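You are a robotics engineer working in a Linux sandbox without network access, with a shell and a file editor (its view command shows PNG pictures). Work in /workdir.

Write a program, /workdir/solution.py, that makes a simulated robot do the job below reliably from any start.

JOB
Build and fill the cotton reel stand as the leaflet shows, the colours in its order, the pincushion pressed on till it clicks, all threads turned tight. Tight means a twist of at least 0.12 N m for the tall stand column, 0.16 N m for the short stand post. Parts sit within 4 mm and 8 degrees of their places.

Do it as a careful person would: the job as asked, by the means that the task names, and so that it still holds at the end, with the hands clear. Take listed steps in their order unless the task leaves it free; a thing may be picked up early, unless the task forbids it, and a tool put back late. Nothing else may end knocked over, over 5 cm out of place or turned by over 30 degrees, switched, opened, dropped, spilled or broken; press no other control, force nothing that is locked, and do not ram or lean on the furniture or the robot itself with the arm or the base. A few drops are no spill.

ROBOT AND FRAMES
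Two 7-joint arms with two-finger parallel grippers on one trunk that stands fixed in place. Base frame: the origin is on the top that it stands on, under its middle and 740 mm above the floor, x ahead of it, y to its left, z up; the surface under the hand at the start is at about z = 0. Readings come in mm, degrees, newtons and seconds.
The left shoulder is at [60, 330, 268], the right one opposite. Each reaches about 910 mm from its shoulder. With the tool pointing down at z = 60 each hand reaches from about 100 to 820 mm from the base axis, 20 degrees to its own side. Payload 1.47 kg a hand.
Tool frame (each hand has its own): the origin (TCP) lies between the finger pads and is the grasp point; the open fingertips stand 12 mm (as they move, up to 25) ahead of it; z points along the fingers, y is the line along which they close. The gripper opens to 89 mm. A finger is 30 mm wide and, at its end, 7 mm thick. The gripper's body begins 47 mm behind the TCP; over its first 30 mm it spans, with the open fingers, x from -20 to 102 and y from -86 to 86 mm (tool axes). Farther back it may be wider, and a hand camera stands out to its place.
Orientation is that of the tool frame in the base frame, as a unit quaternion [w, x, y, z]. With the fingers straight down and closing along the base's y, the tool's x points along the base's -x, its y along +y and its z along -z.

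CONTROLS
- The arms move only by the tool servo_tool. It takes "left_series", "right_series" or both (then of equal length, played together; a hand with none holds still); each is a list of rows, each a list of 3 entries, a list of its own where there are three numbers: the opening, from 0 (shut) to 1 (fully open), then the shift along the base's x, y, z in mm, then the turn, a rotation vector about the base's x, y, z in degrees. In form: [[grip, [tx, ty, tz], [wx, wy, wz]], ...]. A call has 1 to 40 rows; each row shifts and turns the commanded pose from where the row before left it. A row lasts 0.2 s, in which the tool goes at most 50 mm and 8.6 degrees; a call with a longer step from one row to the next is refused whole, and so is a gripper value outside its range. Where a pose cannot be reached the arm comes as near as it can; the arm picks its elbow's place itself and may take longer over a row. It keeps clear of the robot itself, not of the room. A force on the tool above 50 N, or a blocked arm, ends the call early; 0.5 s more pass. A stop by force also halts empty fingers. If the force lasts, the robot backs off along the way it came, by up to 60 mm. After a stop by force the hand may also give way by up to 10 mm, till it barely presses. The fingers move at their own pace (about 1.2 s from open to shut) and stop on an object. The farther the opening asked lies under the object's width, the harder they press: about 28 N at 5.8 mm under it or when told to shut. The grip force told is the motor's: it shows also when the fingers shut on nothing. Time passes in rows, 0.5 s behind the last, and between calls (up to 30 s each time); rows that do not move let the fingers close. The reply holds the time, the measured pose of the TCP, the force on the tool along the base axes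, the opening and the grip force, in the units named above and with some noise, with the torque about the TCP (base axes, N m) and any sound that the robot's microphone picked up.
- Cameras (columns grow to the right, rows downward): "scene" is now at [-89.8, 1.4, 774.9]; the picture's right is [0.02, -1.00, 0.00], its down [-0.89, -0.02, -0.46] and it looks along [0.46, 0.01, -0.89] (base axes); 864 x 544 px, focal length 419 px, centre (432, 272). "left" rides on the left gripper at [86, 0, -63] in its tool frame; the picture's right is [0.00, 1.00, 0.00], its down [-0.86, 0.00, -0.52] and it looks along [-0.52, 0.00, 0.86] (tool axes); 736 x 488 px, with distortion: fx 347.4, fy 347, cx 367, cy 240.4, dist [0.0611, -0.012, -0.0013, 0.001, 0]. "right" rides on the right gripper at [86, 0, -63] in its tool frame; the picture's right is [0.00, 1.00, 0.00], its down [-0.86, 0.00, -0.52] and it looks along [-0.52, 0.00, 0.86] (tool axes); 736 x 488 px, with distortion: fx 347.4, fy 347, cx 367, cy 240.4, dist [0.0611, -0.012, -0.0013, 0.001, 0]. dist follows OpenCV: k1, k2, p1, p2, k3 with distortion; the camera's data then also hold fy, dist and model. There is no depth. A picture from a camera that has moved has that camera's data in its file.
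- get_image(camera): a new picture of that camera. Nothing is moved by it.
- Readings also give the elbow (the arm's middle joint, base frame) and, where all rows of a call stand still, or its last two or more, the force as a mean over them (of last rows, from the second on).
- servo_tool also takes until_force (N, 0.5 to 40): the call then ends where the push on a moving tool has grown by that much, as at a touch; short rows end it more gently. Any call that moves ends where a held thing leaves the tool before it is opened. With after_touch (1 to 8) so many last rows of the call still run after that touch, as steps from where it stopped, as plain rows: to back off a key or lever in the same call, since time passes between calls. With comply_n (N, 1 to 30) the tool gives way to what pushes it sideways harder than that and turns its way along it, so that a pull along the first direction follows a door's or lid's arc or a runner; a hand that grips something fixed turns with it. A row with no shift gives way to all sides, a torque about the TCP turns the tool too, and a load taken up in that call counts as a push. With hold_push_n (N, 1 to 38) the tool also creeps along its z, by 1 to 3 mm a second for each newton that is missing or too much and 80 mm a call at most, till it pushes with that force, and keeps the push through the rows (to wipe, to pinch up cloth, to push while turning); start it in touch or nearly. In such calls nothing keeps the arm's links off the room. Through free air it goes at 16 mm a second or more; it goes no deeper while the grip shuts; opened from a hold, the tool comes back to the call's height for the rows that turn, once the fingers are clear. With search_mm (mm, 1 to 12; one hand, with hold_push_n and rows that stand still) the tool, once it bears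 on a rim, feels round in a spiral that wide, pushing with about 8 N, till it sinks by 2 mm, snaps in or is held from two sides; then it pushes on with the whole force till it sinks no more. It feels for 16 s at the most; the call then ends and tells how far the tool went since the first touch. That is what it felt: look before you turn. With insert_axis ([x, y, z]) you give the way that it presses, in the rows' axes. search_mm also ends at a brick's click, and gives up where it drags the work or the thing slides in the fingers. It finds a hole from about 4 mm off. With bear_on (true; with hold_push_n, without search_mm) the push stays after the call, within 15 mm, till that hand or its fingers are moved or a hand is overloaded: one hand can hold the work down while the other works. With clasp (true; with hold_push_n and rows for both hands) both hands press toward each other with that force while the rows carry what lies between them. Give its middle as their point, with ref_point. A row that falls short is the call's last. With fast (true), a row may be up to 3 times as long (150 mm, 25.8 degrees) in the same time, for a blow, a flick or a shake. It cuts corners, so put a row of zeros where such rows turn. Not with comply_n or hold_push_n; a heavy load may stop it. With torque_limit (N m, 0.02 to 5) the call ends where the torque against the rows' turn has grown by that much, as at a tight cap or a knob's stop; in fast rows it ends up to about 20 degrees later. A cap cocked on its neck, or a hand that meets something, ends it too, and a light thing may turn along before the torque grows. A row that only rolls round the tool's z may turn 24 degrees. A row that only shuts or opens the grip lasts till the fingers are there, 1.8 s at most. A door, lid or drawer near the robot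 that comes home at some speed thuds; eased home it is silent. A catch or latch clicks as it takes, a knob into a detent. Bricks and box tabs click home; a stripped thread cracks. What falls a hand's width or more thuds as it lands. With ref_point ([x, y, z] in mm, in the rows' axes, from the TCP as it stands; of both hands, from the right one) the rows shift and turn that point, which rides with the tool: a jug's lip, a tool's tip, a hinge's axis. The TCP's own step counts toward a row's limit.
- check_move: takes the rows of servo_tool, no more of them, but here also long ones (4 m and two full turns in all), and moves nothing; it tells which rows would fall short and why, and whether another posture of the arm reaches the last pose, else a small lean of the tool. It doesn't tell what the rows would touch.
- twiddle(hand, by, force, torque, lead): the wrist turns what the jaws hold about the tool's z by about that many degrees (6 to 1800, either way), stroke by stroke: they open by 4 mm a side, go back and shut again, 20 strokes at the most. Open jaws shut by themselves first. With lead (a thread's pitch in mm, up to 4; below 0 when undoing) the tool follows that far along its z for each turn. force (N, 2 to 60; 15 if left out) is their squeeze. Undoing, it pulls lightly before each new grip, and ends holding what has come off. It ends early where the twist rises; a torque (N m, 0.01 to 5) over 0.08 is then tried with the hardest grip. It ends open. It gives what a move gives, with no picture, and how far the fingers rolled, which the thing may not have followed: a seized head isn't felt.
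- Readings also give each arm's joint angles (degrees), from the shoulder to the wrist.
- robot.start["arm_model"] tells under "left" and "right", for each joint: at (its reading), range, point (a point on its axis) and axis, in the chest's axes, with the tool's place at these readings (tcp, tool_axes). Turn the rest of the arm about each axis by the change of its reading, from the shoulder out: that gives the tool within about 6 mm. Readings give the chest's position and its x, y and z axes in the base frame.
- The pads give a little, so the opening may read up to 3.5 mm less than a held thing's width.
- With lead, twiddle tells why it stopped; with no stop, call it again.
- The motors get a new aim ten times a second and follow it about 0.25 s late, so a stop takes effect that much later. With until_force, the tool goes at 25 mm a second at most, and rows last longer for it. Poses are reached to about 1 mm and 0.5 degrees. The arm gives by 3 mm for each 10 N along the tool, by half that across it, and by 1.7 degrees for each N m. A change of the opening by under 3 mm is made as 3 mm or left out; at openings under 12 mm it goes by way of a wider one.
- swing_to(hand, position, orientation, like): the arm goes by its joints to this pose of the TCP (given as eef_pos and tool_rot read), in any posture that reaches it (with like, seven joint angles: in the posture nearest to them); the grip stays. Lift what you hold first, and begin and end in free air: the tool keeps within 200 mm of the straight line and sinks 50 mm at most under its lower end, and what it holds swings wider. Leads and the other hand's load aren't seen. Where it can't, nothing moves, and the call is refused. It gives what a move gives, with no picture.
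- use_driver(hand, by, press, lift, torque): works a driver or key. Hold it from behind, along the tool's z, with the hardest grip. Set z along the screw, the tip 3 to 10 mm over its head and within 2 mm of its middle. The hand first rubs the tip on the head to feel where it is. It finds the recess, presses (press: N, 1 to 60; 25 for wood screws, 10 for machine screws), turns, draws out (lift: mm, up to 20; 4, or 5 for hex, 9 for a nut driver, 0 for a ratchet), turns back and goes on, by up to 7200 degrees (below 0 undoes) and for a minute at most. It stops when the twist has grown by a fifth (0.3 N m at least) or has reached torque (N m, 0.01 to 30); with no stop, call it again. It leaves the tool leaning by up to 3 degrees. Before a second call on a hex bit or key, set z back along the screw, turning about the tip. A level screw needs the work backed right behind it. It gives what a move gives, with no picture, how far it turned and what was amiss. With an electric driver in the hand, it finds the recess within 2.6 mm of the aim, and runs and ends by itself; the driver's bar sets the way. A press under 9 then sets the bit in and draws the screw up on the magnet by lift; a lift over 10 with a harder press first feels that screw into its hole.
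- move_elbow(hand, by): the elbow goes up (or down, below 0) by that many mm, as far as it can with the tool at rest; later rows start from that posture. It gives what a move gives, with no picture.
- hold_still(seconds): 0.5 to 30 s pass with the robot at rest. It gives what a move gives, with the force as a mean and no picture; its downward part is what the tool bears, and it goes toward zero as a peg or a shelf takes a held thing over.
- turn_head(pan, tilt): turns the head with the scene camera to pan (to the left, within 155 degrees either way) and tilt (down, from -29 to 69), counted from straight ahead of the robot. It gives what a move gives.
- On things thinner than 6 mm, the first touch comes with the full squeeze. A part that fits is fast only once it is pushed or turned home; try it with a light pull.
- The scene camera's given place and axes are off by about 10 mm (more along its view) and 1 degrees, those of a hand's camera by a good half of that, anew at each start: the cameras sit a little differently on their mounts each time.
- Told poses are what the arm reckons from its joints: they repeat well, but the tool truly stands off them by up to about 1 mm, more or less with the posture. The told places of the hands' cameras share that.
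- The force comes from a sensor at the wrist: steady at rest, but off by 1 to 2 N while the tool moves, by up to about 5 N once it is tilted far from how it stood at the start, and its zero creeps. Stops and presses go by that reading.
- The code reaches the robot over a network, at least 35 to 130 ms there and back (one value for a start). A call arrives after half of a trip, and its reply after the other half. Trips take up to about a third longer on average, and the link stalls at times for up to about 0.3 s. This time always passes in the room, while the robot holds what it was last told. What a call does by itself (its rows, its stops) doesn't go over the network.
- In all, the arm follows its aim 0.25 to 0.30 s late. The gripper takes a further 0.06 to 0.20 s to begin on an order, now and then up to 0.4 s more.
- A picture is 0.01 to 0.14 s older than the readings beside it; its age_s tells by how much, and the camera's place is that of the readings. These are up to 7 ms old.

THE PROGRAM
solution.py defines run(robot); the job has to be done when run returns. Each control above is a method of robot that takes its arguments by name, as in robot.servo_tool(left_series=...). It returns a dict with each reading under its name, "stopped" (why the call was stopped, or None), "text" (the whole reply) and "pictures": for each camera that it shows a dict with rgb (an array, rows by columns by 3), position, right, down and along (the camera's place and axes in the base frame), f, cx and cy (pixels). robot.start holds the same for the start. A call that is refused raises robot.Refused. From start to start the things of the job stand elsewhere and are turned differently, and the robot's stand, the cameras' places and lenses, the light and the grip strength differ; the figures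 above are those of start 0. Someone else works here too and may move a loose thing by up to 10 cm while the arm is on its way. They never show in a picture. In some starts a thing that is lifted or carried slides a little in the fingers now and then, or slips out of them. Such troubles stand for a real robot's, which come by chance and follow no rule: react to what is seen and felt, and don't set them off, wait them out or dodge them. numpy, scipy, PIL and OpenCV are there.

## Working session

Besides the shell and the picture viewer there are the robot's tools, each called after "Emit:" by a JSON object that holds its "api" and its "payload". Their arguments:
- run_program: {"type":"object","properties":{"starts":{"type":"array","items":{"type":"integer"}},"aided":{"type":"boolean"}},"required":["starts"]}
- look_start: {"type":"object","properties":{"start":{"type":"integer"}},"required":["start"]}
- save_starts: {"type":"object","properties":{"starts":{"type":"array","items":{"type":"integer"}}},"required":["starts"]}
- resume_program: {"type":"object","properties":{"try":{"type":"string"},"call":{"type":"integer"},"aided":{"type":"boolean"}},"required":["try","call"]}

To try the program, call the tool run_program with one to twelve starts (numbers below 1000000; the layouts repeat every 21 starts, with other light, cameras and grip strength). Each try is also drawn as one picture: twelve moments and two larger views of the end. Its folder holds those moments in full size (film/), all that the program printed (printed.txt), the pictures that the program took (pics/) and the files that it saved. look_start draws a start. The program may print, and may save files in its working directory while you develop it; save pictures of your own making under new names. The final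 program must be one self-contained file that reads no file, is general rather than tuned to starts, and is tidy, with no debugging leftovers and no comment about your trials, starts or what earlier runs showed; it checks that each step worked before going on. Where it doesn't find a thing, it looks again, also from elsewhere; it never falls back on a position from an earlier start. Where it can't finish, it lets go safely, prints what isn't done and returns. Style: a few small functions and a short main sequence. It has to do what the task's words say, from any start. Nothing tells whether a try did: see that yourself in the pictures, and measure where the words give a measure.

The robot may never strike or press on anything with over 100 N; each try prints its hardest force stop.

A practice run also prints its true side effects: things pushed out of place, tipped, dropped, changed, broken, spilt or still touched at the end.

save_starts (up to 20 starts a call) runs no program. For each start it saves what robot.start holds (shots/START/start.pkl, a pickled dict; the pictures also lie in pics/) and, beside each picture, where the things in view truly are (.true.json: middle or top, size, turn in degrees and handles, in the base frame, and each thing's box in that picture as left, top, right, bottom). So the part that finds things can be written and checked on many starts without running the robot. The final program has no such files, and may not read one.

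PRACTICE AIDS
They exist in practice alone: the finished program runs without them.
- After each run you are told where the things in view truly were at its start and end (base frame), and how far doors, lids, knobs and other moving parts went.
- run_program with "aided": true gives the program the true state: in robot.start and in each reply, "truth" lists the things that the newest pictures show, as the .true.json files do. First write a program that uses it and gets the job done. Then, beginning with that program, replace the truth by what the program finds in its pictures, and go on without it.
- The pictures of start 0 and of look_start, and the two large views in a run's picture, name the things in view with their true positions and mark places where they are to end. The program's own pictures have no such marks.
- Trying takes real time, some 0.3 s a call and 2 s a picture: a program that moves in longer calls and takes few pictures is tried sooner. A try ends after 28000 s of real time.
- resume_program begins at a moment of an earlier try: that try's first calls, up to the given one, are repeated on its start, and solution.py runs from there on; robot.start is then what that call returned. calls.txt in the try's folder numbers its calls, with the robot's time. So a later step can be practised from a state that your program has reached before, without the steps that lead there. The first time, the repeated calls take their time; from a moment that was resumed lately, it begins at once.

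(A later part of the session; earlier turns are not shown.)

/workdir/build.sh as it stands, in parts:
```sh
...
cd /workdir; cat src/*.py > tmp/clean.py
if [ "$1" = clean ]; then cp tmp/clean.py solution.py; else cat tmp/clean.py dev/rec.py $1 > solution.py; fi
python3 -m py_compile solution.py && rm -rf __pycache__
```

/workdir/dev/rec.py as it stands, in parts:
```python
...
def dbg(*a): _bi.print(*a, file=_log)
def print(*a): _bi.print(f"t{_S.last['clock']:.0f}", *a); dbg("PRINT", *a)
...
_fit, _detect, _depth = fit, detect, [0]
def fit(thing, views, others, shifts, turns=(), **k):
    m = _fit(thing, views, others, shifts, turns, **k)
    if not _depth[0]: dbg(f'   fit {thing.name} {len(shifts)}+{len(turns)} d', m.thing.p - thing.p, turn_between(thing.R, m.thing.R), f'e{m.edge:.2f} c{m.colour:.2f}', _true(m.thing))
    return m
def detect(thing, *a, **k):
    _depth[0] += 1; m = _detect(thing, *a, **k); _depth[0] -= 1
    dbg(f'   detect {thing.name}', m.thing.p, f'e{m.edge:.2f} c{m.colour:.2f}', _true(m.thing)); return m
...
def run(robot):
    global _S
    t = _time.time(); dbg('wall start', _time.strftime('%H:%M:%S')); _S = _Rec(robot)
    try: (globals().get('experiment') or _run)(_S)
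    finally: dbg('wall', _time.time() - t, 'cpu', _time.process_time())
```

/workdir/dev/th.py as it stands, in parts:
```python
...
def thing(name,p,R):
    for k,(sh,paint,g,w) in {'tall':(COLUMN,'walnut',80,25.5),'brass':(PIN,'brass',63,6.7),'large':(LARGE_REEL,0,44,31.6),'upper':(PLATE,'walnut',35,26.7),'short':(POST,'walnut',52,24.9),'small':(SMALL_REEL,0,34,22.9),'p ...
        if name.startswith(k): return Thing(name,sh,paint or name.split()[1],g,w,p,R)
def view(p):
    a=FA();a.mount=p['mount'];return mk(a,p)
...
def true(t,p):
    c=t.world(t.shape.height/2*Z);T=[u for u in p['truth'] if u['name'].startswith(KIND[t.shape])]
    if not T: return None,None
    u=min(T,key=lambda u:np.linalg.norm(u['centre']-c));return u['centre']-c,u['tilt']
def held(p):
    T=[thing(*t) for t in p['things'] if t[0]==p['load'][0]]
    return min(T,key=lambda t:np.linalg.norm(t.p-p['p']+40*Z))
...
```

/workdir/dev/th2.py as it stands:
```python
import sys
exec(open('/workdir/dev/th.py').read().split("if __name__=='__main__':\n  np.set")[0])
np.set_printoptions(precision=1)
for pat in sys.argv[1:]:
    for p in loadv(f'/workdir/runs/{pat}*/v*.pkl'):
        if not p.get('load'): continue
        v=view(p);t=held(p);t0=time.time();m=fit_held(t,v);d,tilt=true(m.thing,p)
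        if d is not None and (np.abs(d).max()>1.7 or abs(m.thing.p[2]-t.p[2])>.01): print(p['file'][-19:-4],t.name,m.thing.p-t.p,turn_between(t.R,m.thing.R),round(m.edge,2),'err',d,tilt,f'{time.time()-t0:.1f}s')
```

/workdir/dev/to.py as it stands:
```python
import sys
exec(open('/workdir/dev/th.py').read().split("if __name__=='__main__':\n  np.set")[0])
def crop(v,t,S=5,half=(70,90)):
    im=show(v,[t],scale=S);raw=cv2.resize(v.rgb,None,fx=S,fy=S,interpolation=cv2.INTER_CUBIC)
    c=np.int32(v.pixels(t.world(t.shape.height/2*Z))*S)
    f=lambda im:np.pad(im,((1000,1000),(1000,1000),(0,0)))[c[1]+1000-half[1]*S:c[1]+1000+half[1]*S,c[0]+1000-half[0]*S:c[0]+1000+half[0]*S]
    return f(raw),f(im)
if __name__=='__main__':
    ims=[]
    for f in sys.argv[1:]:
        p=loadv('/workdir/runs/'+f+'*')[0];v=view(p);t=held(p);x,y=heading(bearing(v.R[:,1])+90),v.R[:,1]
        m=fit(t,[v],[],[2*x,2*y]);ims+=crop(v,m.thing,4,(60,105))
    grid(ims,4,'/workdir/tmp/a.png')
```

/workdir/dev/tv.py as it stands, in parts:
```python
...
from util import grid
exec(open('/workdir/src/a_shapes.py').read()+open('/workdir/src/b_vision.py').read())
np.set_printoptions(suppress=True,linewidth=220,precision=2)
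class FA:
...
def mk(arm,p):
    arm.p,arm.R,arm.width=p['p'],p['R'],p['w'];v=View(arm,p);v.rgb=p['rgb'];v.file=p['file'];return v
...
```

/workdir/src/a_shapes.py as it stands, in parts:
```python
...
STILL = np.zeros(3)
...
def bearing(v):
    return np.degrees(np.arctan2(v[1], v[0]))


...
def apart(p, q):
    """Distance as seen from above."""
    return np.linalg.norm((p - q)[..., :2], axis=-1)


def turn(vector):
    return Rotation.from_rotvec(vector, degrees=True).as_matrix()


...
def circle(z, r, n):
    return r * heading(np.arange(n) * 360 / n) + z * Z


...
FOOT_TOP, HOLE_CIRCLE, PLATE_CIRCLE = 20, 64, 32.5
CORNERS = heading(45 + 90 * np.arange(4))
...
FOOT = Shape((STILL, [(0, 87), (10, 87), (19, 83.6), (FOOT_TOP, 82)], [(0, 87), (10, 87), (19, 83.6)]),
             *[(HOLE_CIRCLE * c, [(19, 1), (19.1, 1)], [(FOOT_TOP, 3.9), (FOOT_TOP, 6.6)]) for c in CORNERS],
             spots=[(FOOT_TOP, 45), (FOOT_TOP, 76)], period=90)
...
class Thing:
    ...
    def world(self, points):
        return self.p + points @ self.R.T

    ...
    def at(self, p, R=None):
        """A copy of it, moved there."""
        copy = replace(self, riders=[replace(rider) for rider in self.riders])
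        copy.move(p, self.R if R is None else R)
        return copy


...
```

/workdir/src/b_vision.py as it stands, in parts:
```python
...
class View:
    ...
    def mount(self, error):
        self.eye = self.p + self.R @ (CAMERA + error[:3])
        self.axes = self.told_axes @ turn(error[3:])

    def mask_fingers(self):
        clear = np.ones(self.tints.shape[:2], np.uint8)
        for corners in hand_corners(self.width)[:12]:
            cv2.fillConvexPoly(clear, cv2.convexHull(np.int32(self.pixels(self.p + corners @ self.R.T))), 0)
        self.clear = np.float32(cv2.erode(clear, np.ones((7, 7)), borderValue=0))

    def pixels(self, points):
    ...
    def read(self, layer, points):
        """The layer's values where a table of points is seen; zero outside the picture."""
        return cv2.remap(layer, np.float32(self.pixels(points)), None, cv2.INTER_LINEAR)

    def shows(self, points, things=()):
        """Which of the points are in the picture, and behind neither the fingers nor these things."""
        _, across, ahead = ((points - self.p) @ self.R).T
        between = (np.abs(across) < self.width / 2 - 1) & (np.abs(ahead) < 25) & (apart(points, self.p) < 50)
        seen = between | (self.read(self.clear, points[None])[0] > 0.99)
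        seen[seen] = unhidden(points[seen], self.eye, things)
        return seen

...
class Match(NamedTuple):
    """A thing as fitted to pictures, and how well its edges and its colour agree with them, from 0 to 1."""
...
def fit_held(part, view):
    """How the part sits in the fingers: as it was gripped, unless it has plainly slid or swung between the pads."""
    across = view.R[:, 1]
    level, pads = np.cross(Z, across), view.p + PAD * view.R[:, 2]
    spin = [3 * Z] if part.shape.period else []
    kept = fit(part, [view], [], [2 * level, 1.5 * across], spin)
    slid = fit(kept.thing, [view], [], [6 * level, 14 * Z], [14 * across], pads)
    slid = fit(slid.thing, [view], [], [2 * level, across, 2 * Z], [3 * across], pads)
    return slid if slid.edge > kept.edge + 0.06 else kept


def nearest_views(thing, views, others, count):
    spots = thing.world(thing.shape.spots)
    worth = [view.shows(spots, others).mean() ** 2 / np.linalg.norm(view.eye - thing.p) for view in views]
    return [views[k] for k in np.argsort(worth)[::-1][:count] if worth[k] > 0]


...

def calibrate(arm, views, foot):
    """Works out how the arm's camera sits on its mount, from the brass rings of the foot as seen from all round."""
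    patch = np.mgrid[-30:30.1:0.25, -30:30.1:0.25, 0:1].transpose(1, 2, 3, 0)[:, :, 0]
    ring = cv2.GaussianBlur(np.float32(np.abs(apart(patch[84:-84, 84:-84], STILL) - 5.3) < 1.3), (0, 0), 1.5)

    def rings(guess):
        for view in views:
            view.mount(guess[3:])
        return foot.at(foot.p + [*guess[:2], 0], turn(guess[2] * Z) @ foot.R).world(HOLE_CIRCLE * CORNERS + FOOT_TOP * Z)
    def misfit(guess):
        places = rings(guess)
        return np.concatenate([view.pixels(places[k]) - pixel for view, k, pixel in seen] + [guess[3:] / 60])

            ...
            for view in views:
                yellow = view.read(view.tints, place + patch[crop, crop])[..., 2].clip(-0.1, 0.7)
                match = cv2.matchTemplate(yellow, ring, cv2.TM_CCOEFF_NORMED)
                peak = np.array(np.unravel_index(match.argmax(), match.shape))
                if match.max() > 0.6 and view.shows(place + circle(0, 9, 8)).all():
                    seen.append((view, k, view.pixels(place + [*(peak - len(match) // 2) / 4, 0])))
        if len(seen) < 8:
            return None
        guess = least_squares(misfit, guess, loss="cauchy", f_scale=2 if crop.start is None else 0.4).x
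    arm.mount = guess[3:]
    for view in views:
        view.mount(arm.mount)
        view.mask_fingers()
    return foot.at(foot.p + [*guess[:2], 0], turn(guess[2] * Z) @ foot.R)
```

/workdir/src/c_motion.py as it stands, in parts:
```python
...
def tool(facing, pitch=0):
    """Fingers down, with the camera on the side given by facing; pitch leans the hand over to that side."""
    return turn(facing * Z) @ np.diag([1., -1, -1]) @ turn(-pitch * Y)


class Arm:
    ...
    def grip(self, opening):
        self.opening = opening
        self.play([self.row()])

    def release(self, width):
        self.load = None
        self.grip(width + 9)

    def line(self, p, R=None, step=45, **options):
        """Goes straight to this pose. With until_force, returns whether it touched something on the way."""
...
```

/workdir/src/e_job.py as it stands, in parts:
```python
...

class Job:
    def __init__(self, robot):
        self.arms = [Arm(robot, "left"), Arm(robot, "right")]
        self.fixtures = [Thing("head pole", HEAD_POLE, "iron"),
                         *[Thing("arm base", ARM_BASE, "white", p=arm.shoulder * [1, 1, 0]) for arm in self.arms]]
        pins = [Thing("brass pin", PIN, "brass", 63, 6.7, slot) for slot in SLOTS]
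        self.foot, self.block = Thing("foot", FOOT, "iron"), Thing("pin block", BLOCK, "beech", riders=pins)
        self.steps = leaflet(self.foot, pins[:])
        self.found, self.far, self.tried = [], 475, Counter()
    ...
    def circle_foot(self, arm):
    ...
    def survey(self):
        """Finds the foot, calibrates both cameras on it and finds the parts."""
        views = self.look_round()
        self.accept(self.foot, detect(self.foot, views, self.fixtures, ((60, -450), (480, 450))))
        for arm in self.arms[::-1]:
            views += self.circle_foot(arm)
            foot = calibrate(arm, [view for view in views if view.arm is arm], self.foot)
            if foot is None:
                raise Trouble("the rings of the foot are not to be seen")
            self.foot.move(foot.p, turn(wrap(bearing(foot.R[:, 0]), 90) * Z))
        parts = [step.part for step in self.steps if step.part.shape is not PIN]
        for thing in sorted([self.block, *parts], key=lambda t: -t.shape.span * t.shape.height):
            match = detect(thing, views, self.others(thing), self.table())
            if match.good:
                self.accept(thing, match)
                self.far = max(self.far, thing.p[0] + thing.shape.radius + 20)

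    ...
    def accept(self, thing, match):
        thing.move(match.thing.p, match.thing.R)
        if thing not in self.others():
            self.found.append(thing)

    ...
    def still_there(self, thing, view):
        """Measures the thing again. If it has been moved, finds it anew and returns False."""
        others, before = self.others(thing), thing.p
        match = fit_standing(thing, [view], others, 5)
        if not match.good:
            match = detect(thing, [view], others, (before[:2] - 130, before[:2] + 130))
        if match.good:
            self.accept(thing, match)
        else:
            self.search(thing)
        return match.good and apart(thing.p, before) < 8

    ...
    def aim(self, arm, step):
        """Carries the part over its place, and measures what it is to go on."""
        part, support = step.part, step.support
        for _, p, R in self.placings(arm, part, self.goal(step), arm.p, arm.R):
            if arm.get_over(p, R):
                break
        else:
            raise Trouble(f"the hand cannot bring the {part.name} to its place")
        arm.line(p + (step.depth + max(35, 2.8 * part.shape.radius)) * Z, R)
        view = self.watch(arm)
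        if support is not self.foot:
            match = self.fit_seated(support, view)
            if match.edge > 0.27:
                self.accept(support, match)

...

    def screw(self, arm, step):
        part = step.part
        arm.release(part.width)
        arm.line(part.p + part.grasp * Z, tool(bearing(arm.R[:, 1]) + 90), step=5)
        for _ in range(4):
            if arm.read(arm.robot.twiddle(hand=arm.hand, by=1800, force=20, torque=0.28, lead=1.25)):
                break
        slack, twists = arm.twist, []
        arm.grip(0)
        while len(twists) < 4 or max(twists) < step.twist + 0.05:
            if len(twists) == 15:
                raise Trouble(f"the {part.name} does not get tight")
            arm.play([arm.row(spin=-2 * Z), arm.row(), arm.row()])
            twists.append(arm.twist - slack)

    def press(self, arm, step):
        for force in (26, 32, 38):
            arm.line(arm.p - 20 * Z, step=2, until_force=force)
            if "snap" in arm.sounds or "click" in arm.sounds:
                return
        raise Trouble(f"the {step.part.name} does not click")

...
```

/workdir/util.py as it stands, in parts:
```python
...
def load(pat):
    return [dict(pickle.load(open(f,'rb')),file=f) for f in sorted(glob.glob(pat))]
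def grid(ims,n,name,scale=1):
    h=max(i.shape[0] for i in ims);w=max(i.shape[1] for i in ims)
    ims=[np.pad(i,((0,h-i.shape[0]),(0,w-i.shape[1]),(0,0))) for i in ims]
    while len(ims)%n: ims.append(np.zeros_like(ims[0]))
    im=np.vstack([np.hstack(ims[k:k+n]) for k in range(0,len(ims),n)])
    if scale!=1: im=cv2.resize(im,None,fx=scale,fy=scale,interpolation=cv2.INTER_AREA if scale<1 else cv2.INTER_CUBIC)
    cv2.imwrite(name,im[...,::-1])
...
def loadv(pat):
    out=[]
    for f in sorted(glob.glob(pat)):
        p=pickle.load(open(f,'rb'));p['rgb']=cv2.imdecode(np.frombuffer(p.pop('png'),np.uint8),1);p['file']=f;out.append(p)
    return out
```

View /workdir/tmp/a.png

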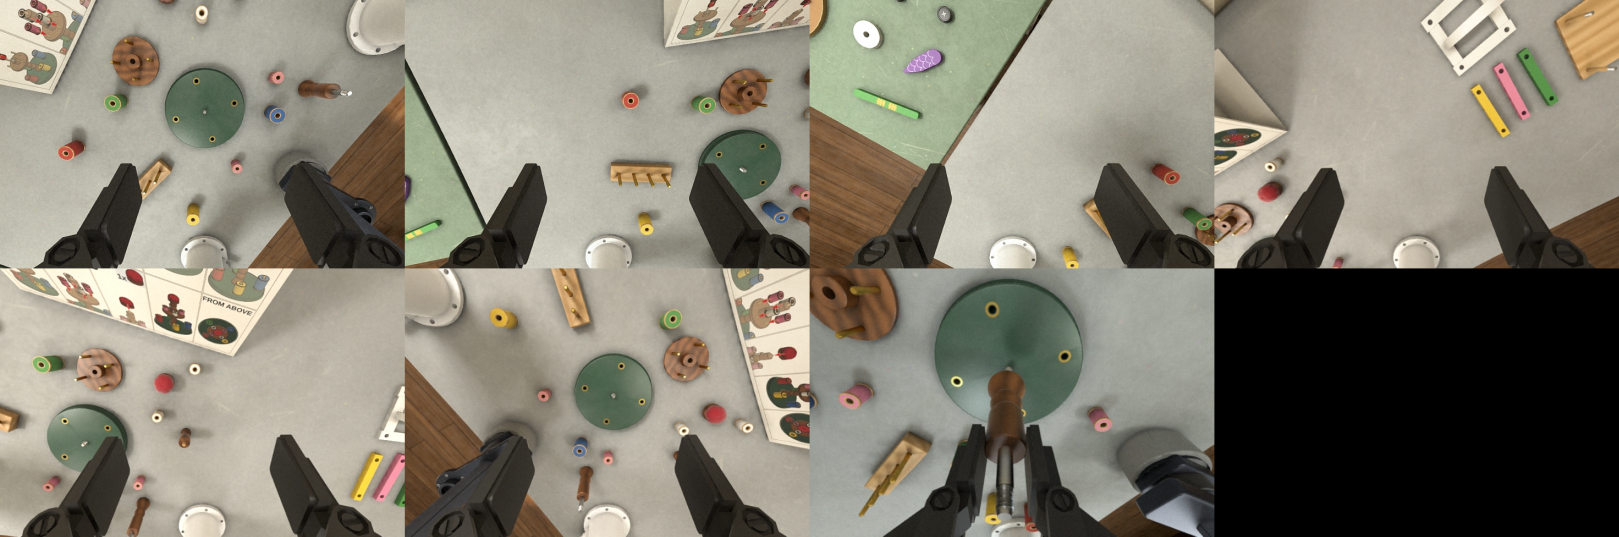

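```bash
cd /workdir && python3 - <<'E'
s=open('src/b_vision.py').read()
s=s.replace('''    slid = fit(kept.thing, [view], [], [6 * level, 14 * Z], [14 * across], pads)
    slid = fit(slid.thing, [view], [], [2 * level, across, 2 * Z], [3 * across], pads)
''','''    slid = max((fit(kept.thing.at(kept.thing.p - down * Z), [view], [], [5 * level, 7 * Z], [15 * across], pads)
                for down in (2, 13, 24)), key=lambda match: match.edge)
    slid = fit(slid.thing, [view], [], [2 * level, across, 2 * Z], [3 * across], pads)
''')
s=s.replace('''        guess = least_squares(misfit, guess, loss="cauchy", f_scale=2 if crop.start is None else 0.4).x
''','''        guess = least_squares(misfit, guess, loss="cauchy", f_scale=2 if crop.start is None else 0.4).x
    if np.percentile(np.abs(misfit(guess)), 85) > 1.2:
        return None
''')
open('src/b_vision.py','w').write(s)
s=open('src/e_job.py').read()
s=s.replace('''        self.accept(self.foot, detect(self.foot, views, self.fixtures, ((60, -450), (480, 450))))
        for arm in self.arms[::-1]:
            views += self.circle_foot(arm)
            foot = calibrate(arm, [view for view in views if view.arm is arm], self.foot)
''','''        self.accept(self.foot, detect(self.foot, views, self.fixtures, ((60, -450), (480, 450))))
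        for arm in self.arms[::-1]:
            views += self.circle_foot(arm)
            own = [view for view in views if view.arm is arm]
            guess = detect(self.foot, nearest_views(self.foot, own[3:], [], 1), self.fixtures, around(self.foot))
            foot = calibrate(arm, own, guess.thing)
''')
s=s.replace("match = detect(thing, [view], others, (before[:2] - 130, before[:2] + 130))","match = detect(thing, [view], others, around(thing))")
s=s.replace('''class Job:''','''def around(thing):
    """The region within which someone may have moved the thing."""
    return thing.p[:2] - 130, thing.p[:2] + 130


class Job:''')
s=s.replace("(step.depth + max(35, 2.8 * part.shape.radius))","(step.depth + max(42, 2.8 * part.shape.radius))")
s=s.replace('''        part = step.part
        arm.release(part.width)
        arm.line(part.p + part.grasp * Z, tool(bearing(arm.R[:, 1]) + 90), step=5)
        for _ in range(4):''','''        part = step.part
        self.recentre(arm, part)
        for _ in range(4):''')
s=s.replace('''    def screw(self''','''    def recentre(self, arm, part):
        """Opens the fingers round the part that rests on its seat, and sets them straight."""
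        arm.release(part.width)
        arm.line(part.p + part.grasp * Z, tool(bearing(arm.R[:, 1]) + 90), step=5)

    def screw(self''')
s=s.replace('''    def press(self, arm, step):
''','''    def press(self, arm, step):
        self.recentre(arm, step.part)
        arm.grip(0)
''')
open('src/e_job.py','w').write(s)
s=open('dev/rec.py').read()
s=s.replace("""def fit(thing, views, others, shifts, turns=(), **k):
    m = _fit(thing, views, others, shifts, turns, **k)""","""def fit(thing, views, others, shifts, turns=(), *a, **k):
    m = _fit(thing, views, others, shifts, turns, *a, **k)""")
s=s.replace("""    finally: dbg(""","""    except Exception as e:
        import traceback; dbg(traceback.format_exc()); print('CRASH', repr(e)[:150], traceback.extract_tb(e.__traceback__)[-1].lineno)
    finally: dbg(""")
open('dev/rec.py','w').write(s)
E
cat > dev/tsurv.py <<'E'
# replays the survey of a recorded run offline
import sys
exec(open('/workdir/dev/th.py').read().split("if __name__=='__main__':\n  np.set")[0])
for d in sorted(glob.glob(f'/workdir/runs/{sys.argv[1]}*')) if (glob:=__import__('glob')) else ():
    P=[p for p in loadv(d+'/v00[0-7]*')][:20];A={'left':FA(),'right':FA()};V=[mk(A[p['hand']],p) for p in P]
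    foot=detect(Thing('foot',FOOT,'iron'),V[:6],[],((60,-450),(480,450))).thing;line=d[-7:]
    _ls=least_squares
    for h in ('right','left'):
        own=[v for v in V if v.arm is A[h]]
        g=detect(foot,nearest_views(foot,own[3:],[],1),[],(foot.p[:2]-130,foot.p[:2]+130));R=[]
        least_squares=lambda *a,**k:(R.append(_ls(*a,**k)),R[-1])[1]
        f=calibrate(A[h],own,g.thing);least_squares=_ls
        line+=f' {h} e{g.edge:.2f} {true(g.thing,P[8])[0][:2]} n{len(R[-1].fun)//2-3} p85 {np.percentile(np.abs(R[-1].fun),85):.2f} {f and true(f,P[8])[0][:2]}'
        foot=f or foot
    print(line)
E
./build.sh; (python3 dev/tsurv.py 020_start4 > tmp/1.txt 2>&1 & python3 dev/tsurv.py 020_start5 > tmp/2.txt 2>&1; wait; cat tmp/1.txt tmp/2.txt); python3 dev/th2.py 019 020
```

```text
Traceback (most recent call last):
  File "/workdir/dev/tsurv.py", line 13, in <module>
    line+=f' {h} e{g.edge:.2f} {true(g.thing,P[8])[0][:2]} n{len(R[-1].fun)//2-3} p85 {np.percentile(np.abs(R[-1].fun),85):.2f} {f and true(f,P[8])[0][:2]}'
                                                                 ~^^^^
IndexError: list index out of range
start50 right e0.60 [ 1.37 -2.12] n32 p85 0.54 [-0.92 -0.23] left e0.35 [-7.3   4.82] n34 p85 0.29 [-0.52  0.59]
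start51 right e0.39 [ 0.3  -1.55] n27 p85 0.24 [-0.07  1.41] left e0.19 [ 5.74 11.11] n26 p85 0.25 [0.1  0.91]
start52 right e0.43 [ 5.4  -0.02] n31 p85 0.32 [ 0.09 -0.12] left e0.67 [-3.95  1.13] n30 p85 0.19 [-0.   -0.13]
Traceback (most recent call last):
  File "/workdir/dev/tsurv.py", line 13, in <module>
    line+=f' {h} e{g.edge:.2f} {true(g.thing,P[8])[0][:2]} n{len(R[-1].fun)//2-3} p85 {np.percentile(np.abs(R[-1].fun),85):.2f} {f and true(f,P[8])[0][:2]}'
                                                                 ~^^^^
IndexError: list index out of range
start44/v0088_l tall stand column [ 0.9 -0.  -4.6] [0.1 0.3 0. ] 0.51 err [-0.5 -0.4 -1. ] 1 0.2s
start44/v0152_l tall stand column [-10.4   2.8  -3.3] [ 2.4  8.2 -0. ] 0.5 err [-0.1  0.1 -1. ] 8 0.2s
start44/v0216_l tall stand column [-11.2   2.5  -3.4] [ 2.7 10.1  0. ] 0.52 err [-0.   0.2 -0.1] 10 0.2s
start56/v0089_l tall stand column [ -0.8   0.5 -19.5] [1.7 0.9 0. ] 0.41 err [ 0.2  1.  -0.6] 1 0.3s
```

```bash
cd /workdir && python3 - <<'E'
s=open('src/b_vision.py').read()
a=s.index("def calibrate(")
s=s[:a]+'''def ring_near(place, view, within):
    """The pixel of the brass ring that the view shows near this place, if it shows one."""
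    reach = within + 9
    patch = np.mgrid[-reach:reach + 0.1:0.25, -reach:reach + 0.1:0.25, 0:1].transpose(1, 2, 3, 0)[:, :, 0]
    inner = slice(4 * within, -4 * within)
    ring = cv2.GaussianBlur(np.float32(np.abs(apart(patch[inner, inner], STILL) - 5.3) < 1.3), (0, 0), 1.5)
    match = cv2.matchTemplate(view.read(view.tints, place + patch)[..., 2].clip(-0.1, 0.7), ring, cv2.TM_CCOEFF_NORMED)
    if match.max() > 0.6 and view.shows(place + circle(0, 9, 8)).all():
        return view.pixels(place + [*np.array(np.unravel_index(match.argmax(), match.shape)) / 4 - within, 0])


def calibrate(arm, views, foot):
    """Works out how the arm's camera sits on its mount, from the brass rings of the foot as seen from all round.

    A guess holds the foot's shift and turn, then the mount's. Returns the foot, or None if the views disagree."""

    def assume(guess):
        for view in views:
            view.mount(guess[3:])
        return foot.at(foot.p + [*guess[:2], 0], turn(guess[2] * Z) @ foot.R)

    def sightings(guess, within):
        places = assume(guess).world(RINGS)
        return [(view, k, pixel) for view in views for k in range(4)
                if (pixel := ring_near(places[k], view, within)) is not None]

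    def misfit(guess, seen):
        places = assume(guess).world(RINGS)
        return np.concatenate([view.pixels(places[k]) - pixel for view, k, pixel in seen] + [guess[3:] / 60])

    guess = max((np.r_[0, 0, yaw, arm.mount] for yaw in range(0, 90, 15)), key=lambda g: len(sightings(g, 18)))
    for within, noise in ((21, 2), (5, 0.4)):
        seen = sightings(guess, within)
        guess = least_squares(misfit, guess, loss="cauchy", f_scale=noise, args=[seen]).x
    if len(seen) < 12 or np.percentile(np.abs(misfit(guess, seen)), 85) > 1.2:
        return None
    arm.mount, foot = guess[3:], assume(guess)
    for view in views:
        view.mask_fingers()
    return foot
'''
open('src/b_vision.py','w').write(s)
s=open('src/a_shapes.py').read()
s=s.replace("SLOTS = ","RINGS = HOLE_CIRCLE * CORNERS + FOOT_TOP * Z\nSLOTS = ")
open('src/a_shapes.py','w').write(s)
s=open('src/e_job.py').read()
s=s.replace('''            own = [view for view in views if view.arm is arm]
            guess = detect(self.foot, nearest_views(self.foot, own[3:], [], 1), self.fixtures, around(self.foot))
            foot = calibrate(arm, own, guess.thing)
''','''            foot = calibrate(arm, [view for view in views if view.arm is arm], self.foot)
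''')
open('src/e_job.py','w').write(s)
s=open('dev/tsurv.py').read()
s=s.replace("g=detect(foot,nearest_views(foot,own[3:],[],1),[],(foot.p[:2]-130,foot.p[:2]+130));R=[]","g=Match(foot);R=[];t0=time.time()").replace("e{g.edge:.2f}","{time.time()-t0:.1f}s").replace("true(g.thing,P[8])[0][:2]} n","''} n")
open('dev/tsurv.py','w').write(s)
E
./build.sh; (python3 dev/tsurv.py 020_start4 > tmp/1.txt 2>&1 & python3 dev/tsurv.py 020_start5 > tmp/2.txt 2>&1; wait; cat tmp/1.txt tmp/2.txt)
```

```text
start46 right 1.4s  n29 p85 0.29 [ 0.99 -0.61] left 1.4s  n25 p85 0.31 [ 1.04 -0.06]
start47 right 1.8s  n23 p85 0.31 [0.13 1.1 ] left 1.5s  n28 p85 0.32 [0.21 0.76]
start48 right 1.7s  n23 p85 0.37 [ 0.14 -0.38] left 0.8s  n13 p85 0.31 [5.41 4.42]
start49 right 1.5s  n28 p85 0.28 [ 0.62 -0.27] left 1.4s  n28 p85 0.22 [ 0.67 -0.12]
start50 right 1.4s  n32 p85 0.51 [-0.92 -0.24] left 1.3s  n34 p85 0.37 [-0.54  0.58]
start51 right 1.4s  n27 p85 0.21 [-0.1   1.39] left 1.9s  n26 p85 0.27 [0.08 0.93]
start52 right 1.5s  n31 p85 0.28 [ 0.06 -0.13] left 1.3s  n30 p85 0.19 [ 0.   -0.14]
start53 right 1.3s  n30 p85 0.33 [-0.    0.19] left 1.3s  n20 p85 0.26 [0.46 0.07]
start54 right 1.3s  n29 p85 0.23 [ 0.5  -0.11] left 1.2s  n20 p85 0.29 [ 1.35 -0.08]
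start55 right 1.3s  n23 p85 0.25 [ 0.23 -0.14] left 1.4s  n29 p85 0.24 [ 0.77 -0.02]
start56 right 1.2s  n26 p85 0.31 [0.54 1.12] left 1.3s  n27 p85 0.28 [-0.85 -0.04]
start57 right 1.3s  n28 p85 0.22 [0.3 0.8] left 1.1s  n24 p85 0.27 [0.16 0.23]
```

Emit:
{"api": "run_program", "payload": {"starts": [56], "aided": true}}

```text
start 56: the program ran to its end; ended at 1111 s after 676 calls; force stops 0; side effects: none; picture: runs/021_start56/film.png
truly, at the start (base frame, mm): iron stand foot middle [270.0, -30.0, 16.0], turned -93.0 degrees; brass reel pin middle [366.0, 259.0, 37.0], turned 76.0 degrees; brass reel pin middle [357.0, 226.0, 37.0], turned 76.0 degrees; brass reel pin middle [349.0, 193.0, 37.0], turned 76.0 degrees; brass reel pin middle [341.0, 160.0, 37.0], turned 76.0 degrees; large cotton reel middle [488.0, 141.0, 21.0], turned 103.0 degrees; large cotton reel middle [265.0, 129.0, 21.0], turned -110.0 degrees; large cotton reel middle [89.0, 223.0, 21.0], turned -75.0 degrees; large cotton reel middle [167.0, 233.0, 21.0], turned 80.0 degrees; upper tier plate middle [445.0, -21.0, 21.0], turned 168.0 degrees; small cotton reel middle [421.0, 93.0, 14.0], turned 170.0 degrees; small cotton reel middle [237.0, -176.0, 14.0], turned -36.0 degrees; small cotton reel middle [126.0, -20.0, 14.0], turned 30.0 degrees; small cotton reel middle [106.0, -216.0, 14.0], turned 57.0 degrees; tall stand column middle [133.0, 64.0, 61.0], turned 111.0 degrees; short stand post middle [450.0, -295.0, 31.0], turned 81.0 degrees
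truly, at the end (base frame, mm): iron stand foot middle [270.0, -29.0, 16.0], turned -94.0 degrees; brass reel pin middle [312.0, -77.0, 38.0], turned -13.0 degrees; brass reel pin middle [222.0, -71.0, 38.0], turned 56.0 degrees; brass reel pin middle [318.0, 12.0, 38.0], turned 71.0 degrees; large cotton reel middle [313.0, -78.0, 41.0], turned 175.0 degrees; large cotton reel middle [319.0, 12.0, 41.0], turned -174.0 degrees; large cotton reel middle [227.0, 18.0, 41.0], turned -154.0 degrees; large cotton reel middle [222.0, -72.0, 41.0], turned 56.0 degrees; upper tier plate middle [270.0, -30.0, 126.0], turned 88.0 degrees; small cotton reel middle [249.0, -6.0, 127.0], turned 146.0 degrees; small cotton reel middle [294.0, -8.0, 127.0], turned -98.0 degrees; small cotton reel middle [292.0, -54.0, 127.0], turned 56.0 degrees; small cotton reel middle [245.0, -52.0, 127.0], turned -171.0 degrees; tall stand column middle [270.0, -29.0, 81.0], turned 125.0 degrees; short stand post middle [270.0, -29.0, 162.0], turned 56.0 degrees; pincushion middle [270.0, -29.0, 202.0], turned -165.0 degrees
t606 the upper tier plate slipped out of the fingers
t1008 the small pink reel does not go home
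t1030 the small pink reel does not go home
t1111 the stand is built
```

```bash
cd /workdir; python3 dev/sumlog.py 021; cat > dev/track.py <<'E'
import pickle,sys
d,name,a,b=sys.argv[1:5]
f=open(f'/workdir/runs/{d}/truths.pkl','rb');last=None
try:
  while 1:
    n,call,c,T=pickle.load(f)
    r=[(t['centre'],t['tilt'],t['yaw']) for t in T if t['name'].startswith(name)]
    if int(a)<=n<=int(b) and r!=last: print(n,call,c,r);last=r
except EOFError: pass
E
grep -B7 -A8 "PRINT the upper" runs/021_start56/log.txt | cut -c1-170; grep -B16 -A3 -m1 "PRINT the small" runs/021_start56/log.txt | cut -c1-170
```

```text
021_start56 | L:stacol x1 | R:brapin (INS held e0.59 SLID[-2.2 -8.1 -0.2] [-6.5  2.2  0. ]) x1 | L:brapin (INS held e0.77 SLID[-1.6  8.5  0.2] [ 7.4  1.4 -0. ]) x1 | L:brapin (INS held e0.7 SLID[2.9 8.1 0. ] [ 6.7 -2.3  0. ]) x1 | L:brapin (INS held e0.79 SLID[-1.5  7.9  0.9] [ 7.6  1.5 -0.1]) x1 | L:greree x1 | L:bluree x1 | L:yelree x1 | L:redree x1 | R:tiepla <<the upper tier plate slipped out of the fingers>> (FET uppe e0.04 c-0.01) | L:tiepla (INS held e0.43 SLID[-0.2 -0.8 -2.2] [-0.6  0.   1.5]) x1 | R:stapos (AIM tall e0.53 c0.0) x1 | L:whiree (INS held e0.08) x1 | L:pinree (AIM held e0.43 SLID[0.1 0.3 1.9] [-0.3 -0.3  0. ]) (INS held e0.34) x1 | R:whiree x1 | L:pinree (INS held e0.33) (INS held e0.37 SLID[-7.1  7.8 -5.7] [6.2 5.5 0. ]) (INS held e0.33) (INS held e0.27) (INS held e0.26 SLID[-3.2  3.8  0.6] [11.   9.7  0.1]) (INS held e0.24) x2 <<the small pink reel does not go home>> | L:pinree (AIM held e0.42 SLID[ 5.1 -3.8  6. ] [-3.3 -4.9  0. ]) (AIM uppe e0.32 c0.75) (INS held e0.48 SLID[ 0.5 -0.3  2.8] [1.8 2.6 0. ]) x1 <<the small pink reel does not go home>> | L:pinree (INS held e0.13) x1 | R:rigpin x1 <<the stand is built>> wall 952 cpu 70
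   fit upper tier plate 2+1 d [0.1 0.  0. ] [0.  0.  0.2] e0.54 c0.70 true-est [0.1 1.1 0. ] tilt 0 dyaw 0.1
   #372 t601 servo r [445.  -21.9  43.1] f [-0.3 -0.3  0.4] tz 0.01 w 41.0 5    
   #373 t602 servo r [445.3 -22.   35.1] f [-0.2 -0.1  0.4] tz 0.01 w 41.0 5    
   #374 t603 servo r [445.4 -21.9  35.3] f [-0.2 -0.1  0.7] tz 0.02 w 26.9    
   #375 t605 servo r [444.4 -22.1  65.3] f [-0.2  0.  -0.3] tz 0.01 w 26.9    
AIM t605 right upper tier plate
   #376 t606 servo r [444.4 -22.3 260.1] f [-0.2 -0.1  0. ] tz 0.01 w 0.0 stopped in row 6 (right hand): the held thing left the tool   
PRINT the upper tier plate slipped out of the fingers
FETCH t606 upper tier plate upper tier plate
   #377 t607 servo r [444.8 -21.8 299.6] f [-0.8 -0.4  0.1] tz 0.03 w 0.0    
   #378 t610 swing r [ 375.7 -576.6  300. ] f [-0.3 -0.1 -0.1] tz 0.01 w 0.0    [-37 -15  -1 121   0  74   0]
   #379 t614 swing r [-129.5 -738.   330.1] f [-0.4 -0.1  0.1] tz 0.01 w 0.0    [-116   -6    2  107    0   79    0]
   #380 t617 swing l [382.4 566.7 300.3] f [-0.2 -0.4  0.5] tz 0.03 w 41.3    [-36 -15   0 121   0  75  31]
   #381 t619 swing l [442.9 -23.5 300.4] f [-0.2 -0.4  0.5] tz 0.02 w 41.3    [37  8  6 95 -1 77 31]
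   #383 t621 servo l [445.4 -21.7 354.5] f [-0.2 -0.2  0.4] tz 0.02 w 41.3    
   #385 image left
   #586 t998 servo l [251.7  -8.8 180.9] f [-0.1 -0.3  0.6] tz 0.01 w 22.2 10 stopped in row 3 (left hand): touch   
   #588 image left
   held small pink reel [0.1 0.2 0. ] [0. 0. 0.] e0.33 true-est [ 5.7 -6.4  6.5] tilt 5 
   fit foot 2+1 d [ 0.1 -0.2  0. ] [ 0.  0. -0.] e0.43 c0.56 true-est [-0.8  0.8  6. ] tilt 0 dyaw -0.2
   #589 t1001 servo l [250.9  -9.1 180.1] f [0.2 0.3 0.1] tz 0.03 w 22.2 10 stopped in row 3 (left hand): touch   
   #591 image left
   held small pink reel [-0.2  0.1 -0. ] [0. 0. 0.] e0.27 true-est [ 5.4 -7.1  6.1] tilt 8 
   fit foot 2+1 d [0.  0.1 0. ] [ 0.   0.  -0.1] e0.43 c0.56 true-est [-0.8  0.8  6. ] tilt 0 dyaw -0.1
   #592 t1004 servo l [251.2  -9.  178.8] f [ 0.1 -0.3 -0.1] tz 0.01 w 22.2 10 stopped in row 3 (left hand): touch   
   #594 image left
   held small pink reel [-3.2  3.8  0.6] [11.   9.7  0.1] e0.26 true-est [ 6.3 -7.6  7. ] tilt 18 SLID
   fit foot 2+1 d [-0.2  0.1  0. ] [0.  0.  0.1] e0.44 c0.61 true-est [-0.7  0.6  6. ] tilt 0 dyaw -0.2
   #595 t1007 servo l [252.   -9.6 174. ] f [0.1 0.2 0.2] tz 0.01 w 22.2 10 stopped in row 4 (left hand): touch   
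   #597 image left
   held small pink reel [0.3 0.  0. ] [0. 0. 0.] e0.24 true-est [ 6.  -7.7  7.4] tilt 20 
   fit foot 2+1 d [ 0.4 -0.3  0. ] [ 0.  0. -0.] e0.44 c0.53 true-est [-1.1  0.9  6. ] tilt 0 dyaw -0.1
PRINT the small pink reel does not go home
AIM t1008 left small pink reel
   #598 t1010 servo l [252.7 -10.5 299.9] f [-0.1  0.  -0.1] tz 0.03 w 22.2    
   #599 t1012 swing l [249.   -6.7 299.9] f [0.3 0.  0. ] tz 0.00 w 22.2    [ 75 -34  -7 142 -21  54  45]
```

View /workdir/runs/021_start56/film.png

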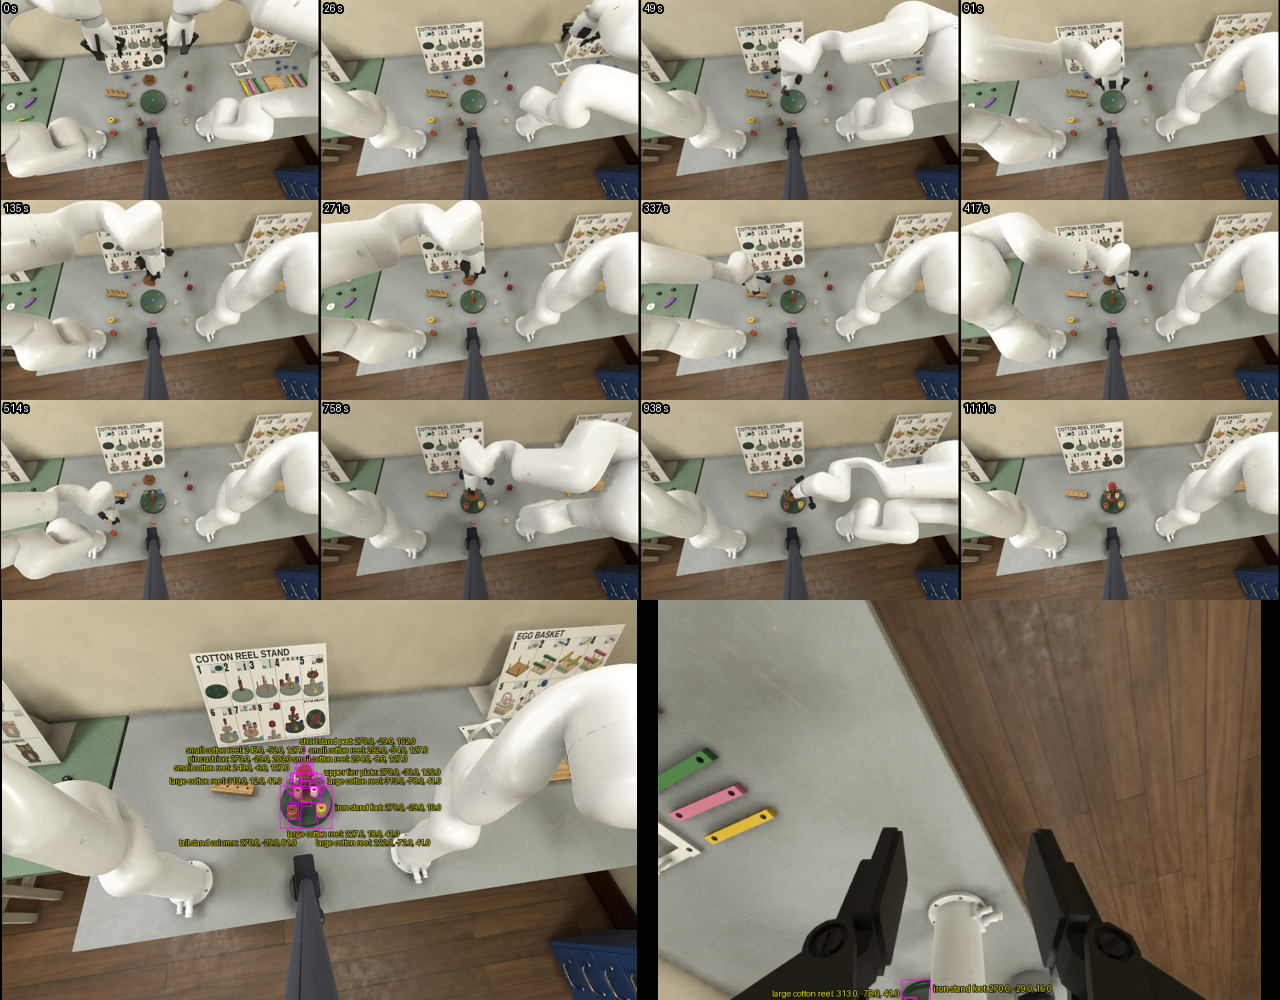

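```bash
cd /workdir && python3 dev/track.py 021_start56 upper 370 392; awk '/^FETCH.*small pink/{n++} n==2' runs/021_start56/log.txt | sed -n 12,32p | cut -c1-150; grep -A9 "^INSERT.*small white" runs/021_start56/log.txt | head -10 | cut -c1-150;  python3 - <<'E'
import re,sys
sys.argv=['']
exec(open('/workdir/dev/to.py').read().split("if __name__=='__main__':\n    ims")[0])
L=open('/workdir/runs/021_start56/log.txt').read().split('\n');N=[]
for i,l in enumerate(L):
    if 'held small' in l: N.append(int(L[i-1].split()[0][1:]))
print(N)
ims=[]
for n in [N[1],N[3],N[6],N[7],N[8],N[9]]:
    p=loadv(f'/workdir/runs/021_start56/v{n:04d}*')[0];v=view(p);t=held(p);ims.append(crop(v,t,2,(110,150))[1])
grid(ims,3,'/workdir/tmp/a.png')
E
```

```text
370 hold_still 598.4 [([445.0, -21.0, 21.0], 0, 168.0)]
374 servo_tool 603.3 [([446.0, -21.0, 21.0], 0, 168.0)]
375 servo_tool 604.8 [([445.0, -22.0, 51.0], 0, 168.0)]
376 servo_tool 606.5 [([441.0, -21.0, 21.0], 0, 169.0)]
392 servo_tool 633.1 [([441.0, -21.0, 51.0], 0, 169.0)]
   #564 image left
   fit small pink reel 2+0 d [ 0.2 -0.2  0. ] [0. 0. 0.] e0.52 c0.73 true-est [-0.7 -0.2  0. ] tilt 0
   #565 t974 servo l [421.7  93.3  41.3] f [ 0.1 -0.1  0.3] tz 0.02 w 37.4 5    
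   #566 t976 servo l [422.3  93.   34.8] f [ 0.2 -0.2  0.1] tz 0.02 w 37.4 5    
   #567 t977 servo l [422.2  93.   34.6] f [ 0.1 -0.3  0.2] tz 0.03 w 22.6    
   #568 t978 servo l [422.5  93.5  64.5] f [ 0.  -0.5  0.4] tz 0.02 w 22.6    
AIM t978 left small pink reel
   #569 t980 servo l [421.6  93.3 299. ] f [ 0.   0.1 -0.2] tz 0.02 w 22.6    
   #570 t982 swing l [246.9  -7.9 300. ] f [ 0.1 -0.2  0.4] tz 0.02 w 22.6    [ 59 -18   2 124   1  74  12]
   #572 t983 servo l [247.4  -8.5 223.9] f [-0.3 -0.1  0.2] tz 0.02 w 22.6    
   #574 image left
   held small pink reel [-0.1 -0.  -0. ] [0. 0. 0.] e0.48 true-est [-0.1 -0.2  0.9] tilt 0 
   fit foot 2+1 d [1.4 0.4 0. ] [0.  0.  0.1] e0.43 c0.57 true-est [-0.6  1.1  6. ] tilt 0 dyaw -0.4
   fit upper tier plate 2+1 d [0.7 0.5 0. ] [0.  0.  0.4] e0.37 c0.66 true-est [-1.1  0.5  0. ] tilt 0 dyaw -0.0
INSERT t984 left small pink reel
   #575 t985 servo l [250.1  -6.7 195. ] f [ 0.1 -0.3  0.2] tz 0.03 w 22.6    
   #576 t987 servo l [249.1  -7.  185.9] f [0.1 0.  0.2] tz 0.02 w 22.6    
   #577 t988 servo l [249.5  -6.9 180. ] f [-0.7  1.2  2.2] tz 0.01 w 22.2 7 stopped in row 6 (left hand): touch   
   #579 image left
   held small pink reel [-0.3  0.4 -0. ] [0. 0. 0.] e0.33 true-est [ 0.2 -0.8  0.6] tilt 1 
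   fit foot 2+1 d [0.2 0.3 0. ] [ 0.   0.  -0.3] e0.43 c0.56 true-est [-0.7  0.8  6. ] tilt 0 dyaw -0.1
INSERT t850 left small white reel
   #476 t851 servo l [293.8  -8.1 195.7] f [-0.1  0.2  0.2] tz 0.02 w 22.6    
   #477 t853 servo l [293.8  -8.7 184.9] f [-0.1 -0.1  0.7] tz 0.03 w 22.6    
   #478 t854 servo l [294.   -8.4 174.1] f [ 0.1 -0.2  0.6] tz 0.03 w 22.2 7    
   #479 t857 servo l [294.3  -8.6 147.1] f [0.5 2.8 7. ] tz 0.02 w 22.2 10    
   #481 image left
   held small white reel [-1.  -0.4 -0. ] [0. 0. 0.] e0.08 true-est [1.1 0.6 0.2] tilt 1 
   fit foot 2+1 d [-0.2 -0.   0. ] [0. 0. 0.] e0.43 c0.29 true-est [0.1 0.5 6. ] tilt 0 dyaw -0.3
CONFIRM t858 left small white reel
   #482 t860 servo l [294.1  -8.5 147. ] f [ 0.  -0.3  0.4] tz 0.04 w 31.6    
[475, 481, 505, 511, 540, 546, 574, 579, 585, 588, 591, 594, 597, 603, 609, 612, 615, 618, 624, 630]
```

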